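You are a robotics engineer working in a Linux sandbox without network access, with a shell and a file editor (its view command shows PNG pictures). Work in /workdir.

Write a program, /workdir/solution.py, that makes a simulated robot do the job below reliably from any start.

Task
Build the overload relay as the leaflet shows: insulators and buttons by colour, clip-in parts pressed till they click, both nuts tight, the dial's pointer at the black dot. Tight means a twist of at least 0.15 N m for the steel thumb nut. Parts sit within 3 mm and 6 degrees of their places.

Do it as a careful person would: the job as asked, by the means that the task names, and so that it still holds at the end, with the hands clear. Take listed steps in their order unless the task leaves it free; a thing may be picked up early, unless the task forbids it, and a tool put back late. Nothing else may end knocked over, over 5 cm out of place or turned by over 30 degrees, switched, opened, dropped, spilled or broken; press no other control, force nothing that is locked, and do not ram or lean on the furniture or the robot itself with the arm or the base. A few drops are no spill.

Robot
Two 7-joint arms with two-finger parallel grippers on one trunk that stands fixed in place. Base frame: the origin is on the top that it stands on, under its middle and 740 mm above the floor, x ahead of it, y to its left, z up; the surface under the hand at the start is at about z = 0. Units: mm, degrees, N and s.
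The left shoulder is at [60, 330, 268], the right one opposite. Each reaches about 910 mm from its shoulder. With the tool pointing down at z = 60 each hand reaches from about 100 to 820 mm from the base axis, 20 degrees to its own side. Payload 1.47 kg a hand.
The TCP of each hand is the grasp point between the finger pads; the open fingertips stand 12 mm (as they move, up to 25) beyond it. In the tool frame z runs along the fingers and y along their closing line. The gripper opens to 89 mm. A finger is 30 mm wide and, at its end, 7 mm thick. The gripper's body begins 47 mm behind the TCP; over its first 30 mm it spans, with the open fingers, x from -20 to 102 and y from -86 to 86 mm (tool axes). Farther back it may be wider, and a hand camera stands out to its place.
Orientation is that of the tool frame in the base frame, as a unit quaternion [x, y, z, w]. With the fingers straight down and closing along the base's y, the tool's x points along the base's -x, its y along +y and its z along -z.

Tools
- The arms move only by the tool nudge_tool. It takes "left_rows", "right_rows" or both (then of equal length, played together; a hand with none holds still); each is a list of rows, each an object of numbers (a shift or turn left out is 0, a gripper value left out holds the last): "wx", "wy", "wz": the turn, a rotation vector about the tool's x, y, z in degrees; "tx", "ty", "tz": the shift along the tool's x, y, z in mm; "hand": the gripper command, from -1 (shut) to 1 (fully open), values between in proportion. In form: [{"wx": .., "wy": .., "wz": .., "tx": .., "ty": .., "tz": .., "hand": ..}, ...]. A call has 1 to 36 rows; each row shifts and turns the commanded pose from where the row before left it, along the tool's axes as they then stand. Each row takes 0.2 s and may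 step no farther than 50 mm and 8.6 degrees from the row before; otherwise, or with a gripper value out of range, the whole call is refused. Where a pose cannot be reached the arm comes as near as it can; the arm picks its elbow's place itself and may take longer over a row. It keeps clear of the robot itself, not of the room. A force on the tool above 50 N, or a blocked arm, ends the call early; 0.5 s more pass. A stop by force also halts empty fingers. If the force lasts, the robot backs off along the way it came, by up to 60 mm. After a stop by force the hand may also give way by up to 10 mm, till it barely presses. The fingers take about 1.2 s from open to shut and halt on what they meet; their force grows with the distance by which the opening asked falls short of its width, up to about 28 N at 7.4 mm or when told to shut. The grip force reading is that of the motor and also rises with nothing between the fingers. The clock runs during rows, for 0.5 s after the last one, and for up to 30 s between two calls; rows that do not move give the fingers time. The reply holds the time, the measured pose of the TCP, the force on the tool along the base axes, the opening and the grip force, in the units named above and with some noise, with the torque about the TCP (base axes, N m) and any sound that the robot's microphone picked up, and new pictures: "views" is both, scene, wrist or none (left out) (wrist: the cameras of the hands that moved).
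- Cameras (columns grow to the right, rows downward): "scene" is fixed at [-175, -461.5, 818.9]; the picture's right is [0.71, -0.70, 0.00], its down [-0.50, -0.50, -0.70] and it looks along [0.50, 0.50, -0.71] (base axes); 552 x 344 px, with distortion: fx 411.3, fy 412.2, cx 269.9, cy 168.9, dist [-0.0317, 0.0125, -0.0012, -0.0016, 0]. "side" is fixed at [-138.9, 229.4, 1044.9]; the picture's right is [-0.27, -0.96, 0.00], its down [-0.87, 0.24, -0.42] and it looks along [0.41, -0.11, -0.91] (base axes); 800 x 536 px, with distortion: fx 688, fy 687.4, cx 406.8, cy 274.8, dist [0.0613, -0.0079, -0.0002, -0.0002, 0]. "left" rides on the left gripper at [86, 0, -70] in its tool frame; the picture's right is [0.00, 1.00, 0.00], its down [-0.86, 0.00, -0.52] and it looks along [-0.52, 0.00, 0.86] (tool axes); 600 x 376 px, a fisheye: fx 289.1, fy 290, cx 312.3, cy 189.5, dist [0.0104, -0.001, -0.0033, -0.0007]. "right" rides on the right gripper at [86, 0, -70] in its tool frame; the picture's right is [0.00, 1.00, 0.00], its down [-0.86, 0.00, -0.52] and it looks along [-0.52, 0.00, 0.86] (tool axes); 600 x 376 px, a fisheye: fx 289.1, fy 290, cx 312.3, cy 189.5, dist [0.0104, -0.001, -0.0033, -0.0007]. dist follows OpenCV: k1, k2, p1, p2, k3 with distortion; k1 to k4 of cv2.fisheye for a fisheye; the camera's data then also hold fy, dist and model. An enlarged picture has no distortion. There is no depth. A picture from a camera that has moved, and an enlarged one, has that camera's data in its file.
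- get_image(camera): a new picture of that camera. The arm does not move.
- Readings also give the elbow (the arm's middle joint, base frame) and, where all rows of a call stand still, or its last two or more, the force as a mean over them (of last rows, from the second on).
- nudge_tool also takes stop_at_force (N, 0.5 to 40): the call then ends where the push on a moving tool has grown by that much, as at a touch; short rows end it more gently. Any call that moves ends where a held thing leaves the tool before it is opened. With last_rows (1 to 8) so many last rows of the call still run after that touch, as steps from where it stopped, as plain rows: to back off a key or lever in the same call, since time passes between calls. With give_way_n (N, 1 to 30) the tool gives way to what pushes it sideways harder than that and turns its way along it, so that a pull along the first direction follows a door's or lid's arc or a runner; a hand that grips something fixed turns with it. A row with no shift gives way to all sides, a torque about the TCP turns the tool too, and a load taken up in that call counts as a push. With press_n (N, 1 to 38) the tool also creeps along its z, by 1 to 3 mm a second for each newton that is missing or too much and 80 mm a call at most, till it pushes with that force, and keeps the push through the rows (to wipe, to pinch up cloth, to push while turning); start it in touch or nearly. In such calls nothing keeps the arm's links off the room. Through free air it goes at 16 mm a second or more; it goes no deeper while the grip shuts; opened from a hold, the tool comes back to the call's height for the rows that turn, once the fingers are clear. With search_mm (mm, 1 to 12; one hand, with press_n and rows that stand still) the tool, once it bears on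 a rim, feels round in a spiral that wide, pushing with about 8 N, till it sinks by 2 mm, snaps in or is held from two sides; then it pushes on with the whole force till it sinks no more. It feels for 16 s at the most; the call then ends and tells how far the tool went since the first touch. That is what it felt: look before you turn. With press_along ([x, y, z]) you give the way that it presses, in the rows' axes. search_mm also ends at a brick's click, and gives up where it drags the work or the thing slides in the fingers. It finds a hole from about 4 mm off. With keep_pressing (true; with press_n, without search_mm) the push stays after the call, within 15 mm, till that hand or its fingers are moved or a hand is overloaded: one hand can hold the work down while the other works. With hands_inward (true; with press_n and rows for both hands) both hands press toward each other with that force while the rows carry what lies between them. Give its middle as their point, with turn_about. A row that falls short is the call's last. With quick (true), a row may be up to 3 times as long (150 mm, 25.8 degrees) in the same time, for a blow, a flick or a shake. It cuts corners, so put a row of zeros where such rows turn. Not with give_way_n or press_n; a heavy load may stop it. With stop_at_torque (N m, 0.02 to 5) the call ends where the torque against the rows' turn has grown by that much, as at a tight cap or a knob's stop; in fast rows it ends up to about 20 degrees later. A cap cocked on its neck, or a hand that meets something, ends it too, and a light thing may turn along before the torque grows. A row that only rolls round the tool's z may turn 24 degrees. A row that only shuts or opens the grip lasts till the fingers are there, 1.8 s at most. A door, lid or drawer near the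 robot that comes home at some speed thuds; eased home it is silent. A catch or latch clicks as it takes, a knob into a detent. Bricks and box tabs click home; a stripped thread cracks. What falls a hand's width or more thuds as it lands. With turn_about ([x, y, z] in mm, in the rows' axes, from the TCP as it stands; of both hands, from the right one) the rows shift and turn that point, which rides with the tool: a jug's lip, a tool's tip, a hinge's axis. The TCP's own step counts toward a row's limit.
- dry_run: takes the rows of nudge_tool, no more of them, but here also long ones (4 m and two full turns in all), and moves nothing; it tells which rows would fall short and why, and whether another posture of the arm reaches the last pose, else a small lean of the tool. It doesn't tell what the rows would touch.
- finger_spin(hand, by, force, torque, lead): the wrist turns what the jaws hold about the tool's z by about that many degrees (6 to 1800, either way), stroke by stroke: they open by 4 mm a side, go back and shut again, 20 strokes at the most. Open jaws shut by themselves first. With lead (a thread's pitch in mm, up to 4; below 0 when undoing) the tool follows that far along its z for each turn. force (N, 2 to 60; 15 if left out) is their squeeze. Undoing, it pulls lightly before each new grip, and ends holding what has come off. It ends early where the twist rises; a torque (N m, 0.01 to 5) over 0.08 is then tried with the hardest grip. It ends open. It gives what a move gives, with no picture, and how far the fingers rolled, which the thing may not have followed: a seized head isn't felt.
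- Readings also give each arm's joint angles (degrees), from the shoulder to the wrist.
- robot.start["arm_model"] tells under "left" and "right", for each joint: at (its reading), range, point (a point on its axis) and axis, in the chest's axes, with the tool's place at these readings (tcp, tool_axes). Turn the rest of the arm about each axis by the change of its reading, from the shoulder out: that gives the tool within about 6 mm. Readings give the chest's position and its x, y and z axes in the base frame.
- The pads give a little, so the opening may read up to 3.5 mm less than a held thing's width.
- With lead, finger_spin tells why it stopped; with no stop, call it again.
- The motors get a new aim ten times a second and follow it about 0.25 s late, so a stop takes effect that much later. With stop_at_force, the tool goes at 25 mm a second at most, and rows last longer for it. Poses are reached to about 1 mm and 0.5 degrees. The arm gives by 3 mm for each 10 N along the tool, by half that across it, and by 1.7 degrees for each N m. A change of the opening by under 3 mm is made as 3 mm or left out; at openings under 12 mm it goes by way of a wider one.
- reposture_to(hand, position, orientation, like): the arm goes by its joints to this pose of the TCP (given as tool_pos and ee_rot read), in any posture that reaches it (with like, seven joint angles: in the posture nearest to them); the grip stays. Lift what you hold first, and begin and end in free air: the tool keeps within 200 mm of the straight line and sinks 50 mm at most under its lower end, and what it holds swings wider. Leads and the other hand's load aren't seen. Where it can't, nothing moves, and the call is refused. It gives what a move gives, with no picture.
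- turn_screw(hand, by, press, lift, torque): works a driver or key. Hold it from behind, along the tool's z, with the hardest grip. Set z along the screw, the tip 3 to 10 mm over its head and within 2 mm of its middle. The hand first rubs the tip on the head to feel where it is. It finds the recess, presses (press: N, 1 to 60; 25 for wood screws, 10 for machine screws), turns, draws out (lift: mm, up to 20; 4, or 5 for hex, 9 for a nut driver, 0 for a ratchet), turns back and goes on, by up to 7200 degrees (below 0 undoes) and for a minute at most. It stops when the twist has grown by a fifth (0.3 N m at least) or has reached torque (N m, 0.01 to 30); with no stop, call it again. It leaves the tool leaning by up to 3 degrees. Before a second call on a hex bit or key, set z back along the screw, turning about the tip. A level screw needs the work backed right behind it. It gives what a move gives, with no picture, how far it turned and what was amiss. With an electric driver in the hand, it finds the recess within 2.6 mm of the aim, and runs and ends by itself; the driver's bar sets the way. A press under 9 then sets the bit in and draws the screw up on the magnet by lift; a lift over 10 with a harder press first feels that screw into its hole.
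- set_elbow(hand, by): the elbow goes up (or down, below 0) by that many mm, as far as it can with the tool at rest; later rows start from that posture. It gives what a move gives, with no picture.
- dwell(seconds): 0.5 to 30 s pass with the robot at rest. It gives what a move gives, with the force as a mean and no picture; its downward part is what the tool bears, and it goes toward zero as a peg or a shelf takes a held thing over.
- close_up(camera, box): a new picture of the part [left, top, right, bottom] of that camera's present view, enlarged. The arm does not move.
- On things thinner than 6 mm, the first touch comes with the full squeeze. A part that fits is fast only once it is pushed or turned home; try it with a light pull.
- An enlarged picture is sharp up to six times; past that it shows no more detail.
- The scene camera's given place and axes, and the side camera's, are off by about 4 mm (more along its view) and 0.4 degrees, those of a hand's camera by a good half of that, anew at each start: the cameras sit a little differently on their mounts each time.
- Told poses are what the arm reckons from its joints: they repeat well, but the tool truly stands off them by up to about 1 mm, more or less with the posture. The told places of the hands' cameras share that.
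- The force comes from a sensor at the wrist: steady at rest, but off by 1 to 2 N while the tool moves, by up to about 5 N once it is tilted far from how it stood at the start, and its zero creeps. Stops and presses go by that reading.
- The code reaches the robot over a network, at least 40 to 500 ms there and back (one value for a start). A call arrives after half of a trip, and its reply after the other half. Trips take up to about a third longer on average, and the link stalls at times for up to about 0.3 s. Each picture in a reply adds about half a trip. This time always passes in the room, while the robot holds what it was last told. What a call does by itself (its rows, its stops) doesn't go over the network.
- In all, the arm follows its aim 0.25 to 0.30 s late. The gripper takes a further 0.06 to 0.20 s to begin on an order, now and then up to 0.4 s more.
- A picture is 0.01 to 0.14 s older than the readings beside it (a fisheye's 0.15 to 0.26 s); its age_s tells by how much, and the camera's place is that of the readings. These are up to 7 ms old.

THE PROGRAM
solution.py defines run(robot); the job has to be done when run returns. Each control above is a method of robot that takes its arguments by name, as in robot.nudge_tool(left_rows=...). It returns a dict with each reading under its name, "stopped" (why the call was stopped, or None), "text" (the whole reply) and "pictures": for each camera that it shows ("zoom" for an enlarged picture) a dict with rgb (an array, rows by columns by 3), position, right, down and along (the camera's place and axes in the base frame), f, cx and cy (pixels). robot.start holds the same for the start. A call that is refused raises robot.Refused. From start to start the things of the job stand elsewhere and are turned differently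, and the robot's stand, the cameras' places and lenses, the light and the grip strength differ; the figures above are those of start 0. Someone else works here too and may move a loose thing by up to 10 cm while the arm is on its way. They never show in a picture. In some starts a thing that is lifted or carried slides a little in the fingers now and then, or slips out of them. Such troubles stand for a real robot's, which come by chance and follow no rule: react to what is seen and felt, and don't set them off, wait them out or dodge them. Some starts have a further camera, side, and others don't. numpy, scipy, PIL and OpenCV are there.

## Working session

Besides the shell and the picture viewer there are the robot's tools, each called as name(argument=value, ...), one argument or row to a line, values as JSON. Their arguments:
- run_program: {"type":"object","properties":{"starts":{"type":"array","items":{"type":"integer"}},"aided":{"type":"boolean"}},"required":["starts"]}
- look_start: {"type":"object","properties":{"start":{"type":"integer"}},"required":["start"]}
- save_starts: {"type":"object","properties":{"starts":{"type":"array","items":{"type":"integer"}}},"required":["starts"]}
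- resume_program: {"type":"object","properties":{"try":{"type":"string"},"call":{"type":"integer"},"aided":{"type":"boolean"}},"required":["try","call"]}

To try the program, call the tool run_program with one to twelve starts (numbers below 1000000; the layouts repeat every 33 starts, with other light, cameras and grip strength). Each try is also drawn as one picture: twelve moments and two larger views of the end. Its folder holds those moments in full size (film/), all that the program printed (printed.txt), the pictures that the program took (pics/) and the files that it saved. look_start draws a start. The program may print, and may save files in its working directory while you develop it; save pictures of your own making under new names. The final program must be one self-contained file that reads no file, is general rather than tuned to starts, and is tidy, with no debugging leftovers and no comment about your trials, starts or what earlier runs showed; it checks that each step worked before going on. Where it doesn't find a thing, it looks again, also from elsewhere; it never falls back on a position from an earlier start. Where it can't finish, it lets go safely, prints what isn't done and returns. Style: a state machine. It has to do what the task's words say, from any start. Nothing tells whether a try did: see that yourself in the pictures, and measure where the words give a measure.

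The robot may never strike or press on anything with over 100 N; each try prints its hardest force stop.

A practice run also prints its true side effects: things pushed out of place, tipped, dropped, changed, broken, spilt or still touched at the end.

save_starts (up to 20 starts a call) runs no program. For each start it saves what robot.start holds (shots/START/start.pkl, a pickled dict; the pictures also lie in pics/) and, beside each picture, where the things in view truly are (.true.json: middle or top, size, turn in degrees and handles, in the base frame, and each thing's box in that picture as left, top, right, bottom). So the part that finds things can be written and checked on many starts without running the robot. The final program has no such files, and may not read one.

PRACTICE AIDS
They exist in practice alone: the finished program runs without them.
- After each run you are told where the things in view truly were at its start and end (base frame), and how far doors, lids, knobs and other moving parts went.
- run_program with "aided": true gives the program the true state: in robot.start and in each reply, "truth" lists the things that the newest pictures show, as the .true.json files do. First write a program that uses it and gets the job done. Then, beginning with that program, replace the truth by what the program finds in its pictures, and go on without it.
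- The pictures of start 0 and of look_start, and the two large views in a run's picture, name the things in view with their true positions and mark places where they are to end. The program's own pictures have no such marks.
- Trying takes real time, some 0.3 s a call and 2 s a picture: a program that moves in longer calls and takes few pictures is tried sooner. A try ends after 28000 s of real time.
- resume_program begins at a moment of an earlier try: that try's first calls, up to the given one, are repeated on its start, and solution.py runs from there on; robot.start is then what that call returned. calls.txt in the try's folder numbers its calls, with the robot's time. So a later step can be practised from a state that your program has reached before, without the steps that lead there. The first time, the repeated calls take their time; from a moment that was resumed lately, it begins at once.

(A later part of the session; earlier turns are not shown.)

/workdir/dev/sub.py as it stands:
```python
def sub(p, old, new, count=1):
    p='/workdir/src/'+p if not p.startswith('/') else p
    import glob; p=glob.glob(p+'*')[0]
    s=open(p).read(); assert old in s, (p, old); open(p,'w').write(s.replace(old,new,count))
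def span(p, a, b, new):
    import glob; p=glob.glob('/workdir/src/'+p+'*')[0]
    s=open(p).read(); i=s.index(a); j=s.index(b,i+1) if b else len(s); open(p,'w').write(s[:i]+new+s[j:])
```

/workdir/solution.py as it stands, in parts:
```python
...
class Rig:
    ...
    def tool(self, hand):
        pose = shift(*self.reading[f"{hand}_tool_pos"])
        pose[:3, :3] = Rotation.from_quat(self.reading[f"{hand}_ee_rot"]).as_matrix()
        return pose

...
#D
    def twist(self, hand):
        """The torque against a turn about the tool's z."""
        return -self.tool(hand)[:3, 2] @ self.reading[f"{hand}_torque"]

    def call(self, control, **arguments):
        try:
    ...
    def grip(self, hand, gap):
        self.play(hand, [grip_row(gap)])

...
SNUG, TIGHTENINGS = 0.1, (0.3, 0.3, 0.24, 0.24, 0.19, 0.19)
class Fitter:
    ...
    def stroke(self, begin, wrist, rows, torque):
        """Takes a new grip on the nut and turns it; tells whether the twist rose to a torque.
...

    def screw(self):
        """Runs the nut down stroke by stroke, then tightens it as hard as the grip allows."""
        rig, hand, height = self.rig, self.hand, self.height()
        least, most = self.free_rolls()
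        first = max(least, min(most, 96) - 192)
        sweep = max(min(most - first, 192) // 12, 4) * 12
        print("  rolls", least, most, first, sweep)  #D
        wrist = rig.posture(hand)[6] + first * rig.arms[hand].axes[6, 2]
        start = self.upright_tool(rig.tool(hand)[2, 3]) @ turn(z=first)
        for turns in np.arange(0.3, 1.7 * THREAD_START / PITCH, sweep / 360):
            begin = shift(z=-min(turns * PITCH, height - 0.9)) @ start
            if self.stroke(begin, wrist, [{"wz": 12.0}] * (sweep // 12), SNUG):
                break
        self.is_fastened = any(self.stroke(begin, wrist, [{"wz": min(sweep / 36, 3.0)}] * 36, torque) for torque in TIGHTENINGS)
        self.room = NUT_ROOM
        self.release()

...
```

```bash
cd /workdir; cat src/sa_scout.py src/sb_carry.py
```

```text
# ---------------------------------------------------------------------------------------
# Looking round
# ---------------------------------------------------------------------------------------

HIGH = 385.0
LEAFLET_ROOM = Shape([box(800, 330, 0, 280, at=(0, 275), edges="")])


class Scout:
    """lost: the kinds of which a part may have fallen; dismissed: what was taken for such a part, wrongly."""

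    def __init__(self, rig):
        self.rig, self.world = rig, rig.world
        self.sways = itertools.cycle([(0, 0), (-90, 0), (0, 70), (0, -140), (90, 70)])
        self.lost, self.dismissed = set(), []

    def rise(self):
        """Lifts both hands, each time to another place."""
        sway, rows = next(self.sways), {}
        for hand in HANDS:
            tool = self.rig.tool(hand)
            way = np.array([*sway, max(HIGH - tool[2, 3], 0)])
            rows[f"{hand}_rows"] = [row_of(shift(*way @ tool[:3, :3] / 6))] * 6
        self.rig.call("nudge_tool", **rows)

    def find_bench(self):
        """Finds the fixture in the wide pictures of both hands."""
        guess = shift(300, 0, -5) @ turn(z=-90)
        sightings = []
        for hand in HANDS:
            view = self.rig.snap(hand)
            _, pose = spot_fixture(view, guess, 480, 5.0, np.arange(-66, 67, 6))
            sightings.append(spot_fixture(view, pose, 300, 3.0, np.arange(-8, 9)))
        score, pose = max(sightings, key=lambda sighting: sighting[0])
        print("bench", [s[0] for s in sightings], pose[:3, 3].round(1), heading(pose[:, 0]).round(1))  #D
        if score < 0.65:
            raise Trouble("the fixture is not in sight")
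        self.set_bench(pose)

    def set_bench(self, bench):
        self.world.bench = bench
        self.world.stands = [(FIXTURE, bench), (PIN_STAND, bench @ PIN_STAND_AT), (BARRIER_STAND, bench @ BARRIER_STAND_AT)]

    def look_at(self, hands, target, distance, slants, sight=24.0, away=None, points=None):
        """Brings a camera to look at a point, as near the first slant as it can; tells which."""
        poses = looking_poses(target, distance, slants, sight)
        costs = np.repeat(np.abs(np.array(slants) - slants[0]) / 15, len(poses) // len(slants))
        if away is not None:
            costs = costs + 4 * (1 - unit(np.cross(poses[:, :3, 1], Z)) @ away)
        planners = {hand: self.rig.planner(hand) for hand in hands}
        return self.rig.look_from(planners, poses, costs, [target + 80 * Z] if points is None else points, self.rig.travel)

    def find_leaflet(self):
        bench = self.world.bench
        self.world.leaflet = [(LEAFLET_ROOM, bench)]
        self.rig.make_room(bench[:3, 3])
        target = apply(bench, (0, 215, 90))
        hand = self.look_at(HANDS, target, 480, (25, 15, 35), 12.0, bench[:3, 1])
        foot, score = find_leaflet([self.rig.snap(hand)], bench)
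        print("leaflet", hand, score, (inverse(bench) @ foot)[:2, 3], heading((inverse(bench) @ foot)[:, 0]))  #D
        if score < 0.3:
            raise Trouble("the leaflet is not in sight")
        self.world.leaflet = [(LEAFLET, foot @ face) for face in LEAFLET_FACES]
        self.rig.make_room(bench[:3, 3])
        return hand

    def calibrate(self, hand):
        bench = self.world.bench
        target = apply(bench, (0, 0, 20))
        views, poses = [], []
        for slant, bearing in ((28, 0), (5, 90), (45, 90), (28, 180)):
            self.look_at([hand], target, 250, (slant, slant + 8, slant - 8), 22.0, (bench @ turn(z=bearing))[:3, 0])
            view = self.rig.snap(hand, target, 250)
            pose, share = locate_fixture(view, bench)
            print("  calib view", share, (inverse(bench) @ pose)[:3, 3].round(1), self.rig.posture(hand).round())  #D
            if share > 0.5:
                views.append(view)
                poses.append(pose)
        if len(views) < 3:
            raise Trouble("the fixture is not plain to see")
        self.rig.whites[hand] = white_of(views, poses)
        self.rig.mounts[hand], bench = calibrate(views, poses)
        print("calib", hand, self.rig.mounts[hand].round(2), bench[:3, 3].round(2), turn_of(bench).round(2))  #D
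        self.set_bench(bench)

    def expect_stocked_parts(self):
        bench = self.world.bench
        self.world.things = ([Thing(KINDS["barrier"], bench @ BARRIER_STAND_AT @ shift(u, 0, 8)) for u in (-22, 22)]
                             + [Thing(KINDS["copper pin"], bench @ PIN_STAND_AT @ shift(u, 20, 8)) for u in (-44, 0, 44)])

    def survey(self, is_done):
        """Looks the table over, where most is still unseen first, and then again from aside."""
        grid = np.mgrid[TABLE_LOW[0] + 15:TABLE_HIGH[0]:25, TABLE_LOW[1] + 15:TABLE_HIGH[1] - 30:25, 16:17].reshape(3, -1).T
        points = apply(self.world.bench, grid)
        likely = 1 / (1 + (grid[:, 0] / 480) ** 8 + (grid[:, 1] / 290) ** 8)
        likely[behind_bodies(apply(self.world.bench, 1e4 * Z), points, self.world.leaflet)] = 0
        tiles = np.linalg.norm(grid[::3, None] - grid, axis=2) < 190
        for slants, least in (((0, 12, 24, 36), 6), ((30, 42, 18), 3)):
            unseen = likely.copy()
            while not is_done() and (tiles @ unseen).max() > least:
                best = np.argmax(tiles @ unseen)
                tile, target = tiles[best], points[::3][best]
                try:
                    hand = self.look_at(HANDS, target, 420, slants, 20.0, points=points[tile & (unseen > 0)])
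                    view = self.scan(hand, target, 410)
                    hidden = view.hidden(points, self.world.bodies())
                    unseen[view.inside(view.project(points), 15) & ~hidden] = 0
                except OutOfReach:
                    pass
                unseen[tile] *= 0.4

    def recover_lost(self, kinds, place, is_done):
        """Looks for what is missing of some kinds: round a place, from above and from aside, and then everywhere."""
        self.lost, self.dismissed = self.world.missing() & kinds, []
        target = np.array([*place[:2], self.world.bench[2, 3] + 15])
        points = target + [(x, y, 0) for x in range(-90, 91, 45) for y in range(-90, 91, 45)]
        for slants in ((0, 12, 24, 36), (36, 24, 48)):
            with contextlib.suppress(OutOfReach):
                self.rig.make_room(target)
                self.scan(self.look_at(HANDS, target, 360, slants, 20.0, points=points), target, 380)
            if not self.world.missing() & kinds:
                return
        self.survey(is_done)

    def is_in_doubt(self, view, thing):
        world = self.world
        return (view.inside(view.project(thing.centre)) and share_in_view(view, world, thing) > 0.8
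                and (thing.merit < GOOD_MERIT or world.shortfall(thing.kind) < 0 or recognise(view, world, thing).merit < FAIR_MERIT))

    def scan(self, hand, target, width):
        """Brings the world up to date with what a hand's camera shows round a point."""
        view, world = self.rig.snap(hand, target, width), self.world
        doubted, suspects = [thing for thing in world.loose() if self.is_in_doubt(view, thing)], []
        world.things = [thing for thing in world.things if thing not in doubted]
        for patch in Search(view, world).patches():
            closer = Search(self.rig.snap(hand, patch.spot, max(1.3 * patch.extent + 30, 130)), world)
            for detail in closer.patches():
                thing = closer.explain(detail, self.lost)
                if thing:
                    print("found", thing.name, thing.centre.round(1), thing.pose[2, :3].round(2), round(thing.merit, 2))  #D
                    world.things.append(thing)
                    suspects.append(thing)
                else:
                    suspects += [Thing(kind, shift(*detail.spot - kind.shape.centre), 0) for kind in closer.kinds_like(detail)]
        for thing in doubted:
            print("doubted", thing.name, thing.centre.round(), round(thing.merit, 2), thing.kind in world.missing(), world.is_vacant(thing.centre))  #D
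            if thing.merit > GOOD_MERIT and world.shortfall(thing.kind) > 0 and world.is_vacant(thing.centre):
                world.things.append(thing)
        for suspect in sorted(suspects, key=lambda thing: -thing.merit):
            is_new = all(other.kind is not suspect.kind or apart(other.pose, suspect.pose)[0] > 15 for other in self.dismissed)
            if suspect.kind in self.lost and (suspect in world.things or is_new and world.shortfall(suspect.kind) > 0):
                self.study(suspect)
            world.weed_out()
        return view

    def study(self, suspect):
        """Looks from three sides at what may be a fallen part."""
        rig, world, place, reach = self.rig, self.world, suspect.centre, suspect.shape.reach
        points = place + reach * np.array([X, -X, Y, -Y])
        hands, views = HANDS, []
        rig.make_room(place)
        for bearing in (0, 120, 240):
            with contextlib.suppress(OutOfReach):
                hands = [self.look_at(hands, place, 200 + reach, (35, 25, 45), away=turn(z=bearing)[:3, 0], points=points)]
                views.append(rig.snap(*hands, place, 3 * reach + 30))
        world.things = [thing for thing in world.things if thing is not suspect]
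        if len(views) > 1:
            studied = Study(views, world, suspect.kind, place).result()
            if studied.merit > FAIR_MERIT and world.is_vacant(studied.centre):
                suspect = Thing(suspect.kind, studied.pose, max(suspect.merit, studied.merit + 0.1))
        (world.things if suspect.merit > FAIR_MERIT else self.dismissed).append(suspect)


# ---------------------------------------------------------------------------------------
# Picking parts up, passing them from hand to hand and putting them down
# ---------------------------------------------------------------------------------------

BACKS = (0, 8, 20, 40, 70)
SLIDES = [shift(x, 0, z) @ turn(y=angle) for x, z, angle in itertools.product((0, -4, 4), (0, -4, 4, 8), (0, -12, 12))]


def tools_for(kind, hold, pose):
    """The different tool poses that take a part by a hold."""
    tools = np.array([pose @ likeness @ hold.tool @ roll for roll in hold.rolls
                      for likeness in (kind.symmetries if hold.use is Use.FIT else kind.likenesses)])
    return tools[np.unique(np.round(tools.reshape(-1, 16) + 1e-4, 2), axis=0, return_index=True)[1]]


def backed_off(tool, way):
    """A tool comes and goes along its axis, or straight down and up if it hardly leans."""
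    return shift(z=way) @ tool if tool[2, 2] < -0.95 else tool @ shift(z=-way)


def tracks_of(tools, backs=BACKS):
    return np.array([[backed_off(tool, way) for way in backs] for tool in tools])


def tilts(tools):
    return np.degrees(np.arccos(np.clip(-tools[:, 2, 2], -1, 1)))


class Carrier:
    def __init__(self, rig):
        self.rig, self.world = rig, rig.world
        self.hand = self.thing = self.hold = self.grasp = None
        self.failed_picks = {hand: [] for hand in HANDS}

    @property
    def in_hand(self):
        """The held part's pose in the tool frame."""
        return self.rig.loads[self.hand][1]

    @property
    def held(self):
        return self.rig.tool(self.hand) @ self.in_hand

    def plan_pick(self, thing):
        """The hand, hold, tool pose and opening to take a part with, and the posture over it."""
        self.rig.make_room(thing.centre)
        best = (np.inf,)
        for hold, room in itertools.product(thing.kind.holds, (7, 3.5, 2)):
            least = hold.cost + 6 / room
            tools = tools_for(thing.kind, hold, thing.pose)
            tools = tools[tilts(tools) < 50]
            for hand in HANDS if len(tools) and least < best[0] else ():
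                opening = min(hold.width + 2 * room, WIDEST)
                failures = [sum(0.9 ** max(apart(tool, failed)) for failed in self.failed_picks[hand]) for tool in tools]
                costs = least + tilts(tools) / 20 + 5 * np.array(failures)
                found = self.rig.planner(hand, opening, but=thing).approach(tracks_of(tools), costs)
                if found and found[1] < best[0]:
                    best = found[1], hand, hold, tools[found[0]], opening, found[2]
        if len(best) == 1:
            raise OutOfReach(f"no hand can take the {thing.name}")
        return best[1:]

    def pick(self, thing, hand, hold, tool, opening, posture):
        print("pick", thing.name, hand, hold.use.name, hold.width, round(hold.cost, 1), opening, posture.round())  #D
        grasp = inverse(thing.pose) @ tool
        self.failed_picks[hand].append(tool)
        self.rig.travel(hand, posture, opening)
        is_thin = thing.centre[2] - thing.shape.lowest(thing.pose) < 2.5
        for back in (thing.shape.reach + 5, -1.2 if is_thin else 0):
            view = self.rig.snap(hand, thing.centre, 2.2 * thing.shape.reach + 20)
            if share_in_view(view, self.world, thing) > 0.55:
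                seen = recognise(view, self.world, thing)
                print("  seen", round(seen.merit, 2), np.round(examine.debug, 2), np.round(apart(seen.pose, thing.pose), 2))  #D
                if seen.merit < FAIR_MERIT:
                    raise Trouble(f"the {thing.name} is not where it was")
                thing.pose = seen.pose
            self.rig.feel_way(hand, backed_off(thing.pose @ grasp, back))
        self.close_on(hand, thing, hold, thing.pose, grasp)
        self.failed_picks[hand].pop()
        self.world.take_away(thing)
        self.rig.glide(hand, backed_off(self.rig.tool(hand), BACKS[-1]), 12)
        self.measure()

    def resting_attitude(self):
        """How the held part is best set down: with the tool upright, or leaning so that the part tips onto its base."""
        kind = self.thing.kind
        if self.hold.use is Use.TIP:
            return POINTING_DOWN @ turn(y=60) @ self.in_hand
        return min((group[0] @ likeness for group in kind.attitudes for likeness in kind.likenesses),
                   key=lambda attitude: (attitude @ self.grasp)[2, 2])

    def plan_setting_down(self):
        """A roomy place nearby; gives the tool's pose there and the posture over it."""
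        rig, shape, bench = self.rig, self.thing.shape, self.world.bench
        spots = apply(bench, np.mgrid[-440:441:20, -240:141:20, 0:1].reshape(3, -1).T)
        keep_off = (self.world.bodies(), shape.reach), (self.world.leaflet, 60), (self.world.robot_posts, 110)
        room = np.min([body.distance(apply(inverse(pose), spots)) - least for bodies, least in keep_off for body, pose in bodies]
                      + [np.linalg.norm((spots - arm.shoulder)[:, :2], axis=1) - 240 for arm in rig.arms.values()], 0)
        costs = np.linalg.norm(spots - rig.tool(self.hand)[:3, 3], axis=1) / 150 - np.minimum(room, 45) / 10
        planner = rig.planner(self.hand, min(self.hold.width + 10, WIDEST))
        attitude = self.resting_attitude()
        resting = shift(*-apply(attitude, shape.centre)[:2], -shape.lowest(attitude)) @ attitude
        for spot in spots[room > 8][np.argsort(costs[room > 8])][:80]:
            tools = shift(*spot) @ np.array(spun(resting, 360, 30)) @ inverse(self.in_hand)
            found = planner.approach([[shift(z=rise) @ tool for rise in (5, 30, 70)] for tool in tools], np.zeros(len(tools)))
            if found and found[1] < 3:
                return tools[found[0]], found[2]
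        raise OutOfReach(f"there is no room to set the {self.thing.name} down")

    def set_down(self):
        """Sets the part on the table, where it will have to be looked at anew."""
        rig, hand, thing = self.rig, self.hand, self.thing
        tool, posture = self.plan_setting_down()
        resting = tool @ self.in_hand
        rig.travel(hand, posture)
        with contextlib.suppress(Trouble):
            self.measure()
        rig.glide(hand, shift(z=45) @ resting @ inverse(self.in_hand))
        rig.touch(hand, shift(z=-8) @ resting @ inverse(self.in_hand), 3.0)
        print("  set down", resting[:3, 3].round(), (self.held - resting)[2, 3], rig.posture(hand).round())  #D
        self.confirm_hold()
        self.let_go(5)
        self.world.things.append(Thing(thing.kind, thing.kind.levelled(resting), FAIR_MERIT))
        rig.glide(hand, shift(z=BACKS[-1]) @ rig.tool(hand), 12)

    def meetings(self, grasp):
        """Costs and poses of the giving tool at which both tools lean alike, straight out from their shoulders."""
        centre = apply(self.in_hand, self.thing.shape.centre)
        for place in itertools.product((160, 210, 260, 310), (-100, -50, 0, 50, 100), (90, 130, 180, 240)):
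            outward = unit([(place - self.rig.arms[hand].shoulder) * (1, 1, 0) for hand in (self.hand, other_hand(self.hand))])
            lean = min((1 - grasp[2, 2]) / (1 - outward[0] @ outward[1]), 1)
            tool = shift(*place)
            pointing = lean ** 0.5 * outward - (1 - lean) ** 0.5 * Z
            tool[:3, :3] = Rotation.align_vectors([*pointing, Z], [Z, grasp[:3, 2], X], (1, 1, 1e-3))[0].as_matrix()
            over_fixture = np.linalg.norm((tool - self.world.bench)[:2, 3]) < 110
            yield place[2] / 80 + abs(place[1]) / 200 + 2 * over_fixture, tool @ shift(*-centre)

    def plan_passing(self):
        giver, taker = self.hand, other_hand(self.hand)
        own = hand_balls(self.hold.width + 6)
        options = [(cost + hold.cost - 2 * grasp[2, 0], tool, hold, grasp)
                   for hold in self.thing.kind.holds if hold.use is Use.FIT for grasp in tools_for(self.thing.kind, hold, self.in_hand)
                   if ball_gap(own, carry_balls(grasp[None], hand_balls(hold.width + 12))[0]) > 1
                   for cost, tool in self.meetings(grasp)]
        planner = self.rig.planner(giver, load=self.rig.loads[giver])
        for _, tool, hold, grasp in sorted(options, key=lambda option: option[0])[:400]:
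            if self.world.clearance(carry_balls(np.array([tool, tool @ grasp]), own)).min() > TRAVEL_MARGIN + 6:
                giving = planner.approach(tracks_of([tool], (50, 25, 0)), [0], TRAVEL_MARGIN + 5)
                if giving and giving[1] < 2.5:
                    taking = self.rig.planner(taker, hold.width + 12, beside=[giving[2]]).approach(tracks_of([tool @ grasp]), [0])
                    if taking and taking[1] < 2.5:
                        return giving[2], taking[2], hold, inverse(self.in_hand) @ grasp
        raise OutOfReach(f"the {self.thing.name} can't be passed to the other hand")

    def pass_over(self):
        giver, taker, shape, width = self.hand, other_hand(self.hand), self.thing.shape, self.hold.width
        giving, taking, hold, grasp = self.plan_passing()
        self.rig.travel(giver, giving)
        self.measure()
        print("pass", giving.round(), taking.round(), self.rig.tool(giver)[:3, 3].round())  #D
        self.rig.swing_open(taker, taking, hold.width + 12)
        pose = self.held
        for back in (25, 0):
            view = self.rig.snap(taker, apply(pose, shape.centre), 2 * shape.reach + 24)
            before = pose  #D
            guesses = [pose @ shift(*offset) for offset in itertools.product((0, -2.5, 2.5), repeat=3)]
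            pose, share = best_fit([view], shape, guesses, np.diag([2, 2, 2, 1, 1, 1]))
            print("  offered", best_fit.count, round(share, 2), (inverse(before) @ pose)[:3, 3].round(2), turn_of(inverse(before) @ pose).round(1))  #D
            if share < FAIR_MERIT:
                raise Trouble(f"the {self.thing.name} is not where it is held out")
            self.rig.feel_way(taker, pose @ grasp @ shift(z=-back))
        self.close_on(taker, self.thing, hold, pose, grasp)
        print("  forces", self.rig.force(giver), self.rig.force(taker))  #D
        self.rig.grip(giver, width + 8)
        self.rig.loads[giver] = None
        self.rig.glide(giver, self.rig.tool(giver) @ shift(z=-50), 10)
        self.measure()

    def close_on(self, hand, thing, hold, pose, grasp):
        in_hand, opening = inverse(self.rig.tool(hand)) @ pose, self.rig.gap(hand)
        self.rig.grip(hand, 0)
        print("  gap", self.rig.gap(hand), hold.width)  #D
        if not max(hold.width - 3.6, 0.4 * hold.width) < self.rig.gap(hand) < hold.width + 1.5:
            self.rig.grip(hand, opening)
            raise Trouble(f"the fingers did not close on the {thing.name}")
        self.hand, self.thing, self.hold, self.grasp = hand, thing, hold, grasp
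        self.rig.loads[hand] = thing.shape, in_hand

    def is_holding(self):
        return self.hand is not None and self.rig.gap(self.hand) > 0.4 * self.hold.width

    def confirm_hold(self):
        if not self.is_holding():
            raise Trouble(f"the {self.thing.name} slipped from the fingers")

    def measure(self, views=None):
        """Looks how the part lies between the fingers, in which it may have slid."""
        self.confirm_hold()
        shape = self.thing.shape
        views = views or [self.rig.snap(self.hand, apply(self.held, shape.centre), 2 * shape.reach + 20)]
        tool, pivot = self.rig.tool(self.hand), shift(z=fingertip(self.hold.width) - 5)
        spread = np.kron(np.eye(2), self.in_hand[:3, :3].T) @ np.diag([2.5, 1.5, 2.5 if len(views) > 1 else 1, 0.2, 5, 0.3])
        squaring = turn(*np.degrees(np.cross((self.in_hand @ self.grasp)[:3, 1], Y)))
        guesses = [tool @ pivot @ slide @ squaring @ inverse(pivot) @ self.in_hand for slide in SLIDES]
        pose, share = best_fit(views, shape, guesses, spread, self.world.bodies())
        print("  in hand", len(views), best_fit.count, [round(float(agreement([v], shape, pose, self.world.bodies())), 2) for v in views], (apply(inverse(tool) @ pose, shape.centre) - apply(self.in_hand, shape.centre)).round(2), turn_of(inverse(tool) @ pose @ inverse(self.in_hand)).round(1))  #D
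        if share < FAIR_MERIT:
            raise Trouble(f"the {self.thing.name} does not lie in the fingers as it should")
        self.rig.loads[self.hand] = shape, inverse(tool) @ pose

    def let_go(self, room):
        self.rig.grip(self.hand, min(self.hold.width + 2 * room, WIDEST))
        self.rig.loads[self.hand] = self.hand = None
```

```bash
cd /workdir; cp -r src backup/src_pre_final 2>/dev/null; PYTHONPATH=dev python - <<'EOF'
from sub import *
sub('sc', '''        self.is_fastened = any(self.stroke(begin, wrist, [{"wz": min(sweep / 36, 3.0)}] * 36, torque) for torque in TIGHTENINGS)
''', '''        slowly = [{"wz": min(sweep / 36, 3.0)}] * 36
        self.is_fastened = all(self.tighten(begin, wrist, slowly) for _ in range(2))
''')
sub('sc', '''    def screw(self):
        """Runs the nut down stroke by stroke, then tightens it as hard as the grip allows."""
''', '''    def tighten(self, begin, wrist, rows):
        """Turns the nut as hard as the grip allows; tells whether it bore a twist that counts as tight."""
        return any(self.stroke(begin, wrist, rows, torque) for torque in TIGHTENINGS)

    def screw(self):
        """Runs the nut down stroke by stroke, tightens it, and tries it once more with a new grip."""
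''')
sub('s8', '''    def twist(self, hand):
        """The torque against a turn about the tool's z."""
        return -self.tool(hand)[:3, 2] @ self.reading[f"{hand}_torque"]

''', '''    def twist(self, hand):  #D
        return -self.tool(hand)[:3, 2] @ self.reading[f"{hand}_torque"]  #D
#D
''')
EOF
cat > final.sh <<'EOF'
#!/bin/sh
# final build: src without the debug lines
cat src/s*.py | grep -v '#D$' > solution.py && python -m py_compile solution.py
EOF
sh final.sh; awk 'length>120 {print FILENAME":"FNR": "length}' solution.py | wc -l;  for f in src/s*.py; do awk 'length>120 && !/#D$/ {print FILENAME":"FNR":"$0}' $f; done | cut -c5-; python -m pyflakes solution.py 2>&1 | head
```

```text
43
s3_models.py:39:ARM_FOOT = Shape([cylinder(128, 0, 12, edges=""), cylinder(94, 0, 150, edges=""), box(44, 56, 10, 60, at=(-68, 0), edges="")])
s3_parts.py:93:        self.holds = sorted((hold for hold in holds + moving_holds(shape) if hold.bites(shape)), key=lambda hold: hold.cost)
s3_parts.py:127:         + leaning(Use.PASS, -Y, X, 72, (0, -8, 26), 1, ONE_WAY) + leaning(Use.PASS, Y, -X, 72, (0, 8, 26), 1, ONE_WAY)),
s3_parts.py:133:    Kind("cover", COVER, "grey", [spun(UPRIGHT, 360, 6)], [spun(turn(x=angle), 360, 6) for angle in (90, 180, 270)], ONE_WAY,
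s3_parts.py:152:        self.kind, self.seat, self.entry, self.fastening, self.push = KINDS[name], shift(u, v, z), entry, fastening, push
s4_vision.py:57:        return behind_balls(self.eye, points, self.arm_balls) | behind_bodies(self.eye, points, [*blockers, *self.hands])
s5_find.py:19:        self.rgb = cv2.remap(cv2.GaussianBlur(view.rgb.astype(np.float32), (0, 0), blur), pixels, None, cv2.INTER_LINEAR)
s7_plan.py:42:        return sum(job.kind is kind for job in JOBS) - sum(thing.kind is kind and thing.merit > GOOD_MERIT for thing in self.things)
s7_plan.py:261:        postures = np.clip(np.concatenate([lifted[reached], trail[:-7:-1], drawn_in, anywhere]), self.arm.low + 3, self.arm.high - 3)
s9_sight.py:102:            cv2.distanceTransform(np.uint8(~(edges & (np.cos(bearing - 2 * np.pi * k / BEARINGS) > 0.72))), cv2.DIST_L2, 3)
s9_sight.py:153:                if patch.extent > 0.55 * kind.shape.reach and np.sum(self.tints[kind.tint] & patch.mask) > 8 * self.scale ** 2]
s9_sight.py:158:        for kind, level in itertools.product(self.kinds_like(patch), self.world.levels(patch.spot, patch.extent / 2 + 8)):
s9_sight.py:162:        things = [examine(self.view, self.world, kind, pose) for score, pose, kind in best_of(guesses, 10) if score > 0.55]
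s9_sight.py:169:        return thing.merit > FAIR_MERIT and abs(self.world.hovering(thing.shape, thing.pose)) < 3 and self.world.is_vacant(thing.centre)
s9_sight.py:204:    return colour_fit(view, thing.shape, thing.pose, in_front(view, world.bodies(thing), thing.centre, thing.shape.reach))[1]
s9_sight.py:240:            guess, = best_of([guess] + [self.rate(turn(*side * angle * axis) @ guess[1]) for axis in (X, Y, Z) for side in SIDES], 1)
s9_sight.py:259:        guesses = [guess for group in groups for half in np.array_split(group, 2) for guess in best_of(map(self.rate, half), 2)]
sa_scout.py:42:        self.world.stands = [(FIXTURE, bench), (PIN_STAND, bench @ PIN_STAND_AT), (BARRIER_STAND, bench @ BARRIER_STAND_AT)]
sa_scout.py:51:        return self.rig.look_from(planners, poses, costs, [target + 80 * Z] if points is None else points, self.rig.travel)
sa_scout.py:89:                             + [Thing(KINDS["copper pin"], bench @ PIN_STAND_AT @ shift(u, 20, 8)) for u in (-44, 0, 44)])
sa_scout.py:93:        grid = np.mgrid[TABLE_LOW[0] + 15:TABLE_HIGH[0]:25, TABLE_LOW[1] + 15:TABLE_HIGH[1] - 30:25, 16:17].reshape(3, -1).T
sa_scout.py:128:                and (thing.merit < GOOD_MERIT or world.shortfall(thing.kind) < 0 or recognise(view, world, thing).merit < FAIR_MERIT))
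sa_scout.py:144:                    suspects += [Thing(kind, shift(*detail.spot - kind.shape.centre), 0) for kind in closer.kinds_like(detail)]
sa_scout.py:150:            is_new = all(other.kind is not suspect.kind or apart(other.pose, suspect.pose)[0] > 15 for other in self.dismissed)
sa_scout.py:164:                hands = [self.look_at(hands, place, 200 + reach, (35, 25, 45), away=turn(z=bearing)[:3, 0], points=points)]
sb_carry.py:54:                failures = [sum(0.9 ** max(apart(tool, failed)) for failed in self.failed_picks[hand]) for tool in tools]
sb_carry.py:97:        room = np.min([body.distance(apply(inverse(pose), spots)) - least for bodies, least in keep_off for body, pose in bodies]
sb_carry.py:105:            found = planner.approach([[shift(z=rise) @ tool for rise in (5, 30, 70)] for tool in tools], np.zeros(len(tools)))
sb_carry.py:130:            outward = unit([(place - self.rig.arms[hand].shoulder) * (1, 1, 0) for hand in (self.hand, other_hand(self.hand))])
sb_carry.py:142:                   for hold in self.thing.kind.holds if hold.use is Use.FIT for grasp in tools_for(self.thing.kind, hold, self.in_hand)
sb_carry.py:150:                    taking = self.rig.planner(taker, hold.width + 12, beside=[giving[2]]).approach(tracks_of([tool @ grasp]), [0])
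sb_carry.py:202:        spread = np.kron(np.eye(2), self.in_hand[:3, :3].T) @ np.diag([2.5, 1.5, 2.5 if len(views) > 1 else 1, 0.2, 5, 0.3])
sc_fit.py:33:        tracks = [[shift(z=rise) @ tool for rise in np.linspace(0, HOVER - job.seat[2, 3], 7)] for tool in tools[upright]]
sc_fit.py:78:        costs = np.repeat([0, 0.3, 0.6], len(poses) // 3) - 6 * np.minimum(4 * (1 - hidden), 1) * np.minimum(crossing / 0.7, 1)
sc_fit.py:80:        postures, _ = rig.arms[self.hand].solve(np.array([rig.tool(self.hand), self.over_seat(0)]), [rig.posture(self.hand)] * 2)
sc_fit.py:95:            plate, rough = fit_pose([view], FIXTURE, guess, level_spread(bench, 2, 2, 0.3, 0.5), (2, 1.3, 1.3, 0.9), blockers)
sc_fit.py:96:            relay, fine = fit_pose([view], self.relay, plate, level_spread(bench, 1, 0.1, 0.05, 0.5), (1.5, 1, 0.7, 0.5), unclipped)
sc_fit.py:105:        """Where the working hand's camera puts the relay, and both cameras' pictures of the part, made to agree on that."""
sc_fit.py:107:        views = [self.rig.snap(hand, apply(part, self.shape.centre), 2 * self.shape.reach + 20) for hand in self.cameras]
sc_fit.py:113:        self.rig.play(self.hand, [{}] * 8, press_n=force, press_along=(-self.rig.tool(self.hand)[2, :3]).tolist(), **options)
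sc_fit.py:184:        barred = (planner.clearance(postures, 0) < -1) | (postures[:, 6] < arm.low[6] + 15) | (postures[:, 6] > arm.high[6] - 15)
sc_fit.py:232:        guesses = [self.seat @ shift(*offset) for offset in itertools.product((0, -4, 4), (0, -4, 4), (0, 4, 8, 14, 21))]
sd_main.py:107:        """A part that is home ends its job; one that stands in its guides is fastened again; any other is fetched anew."""
python3.13: No module named pyflakes
```

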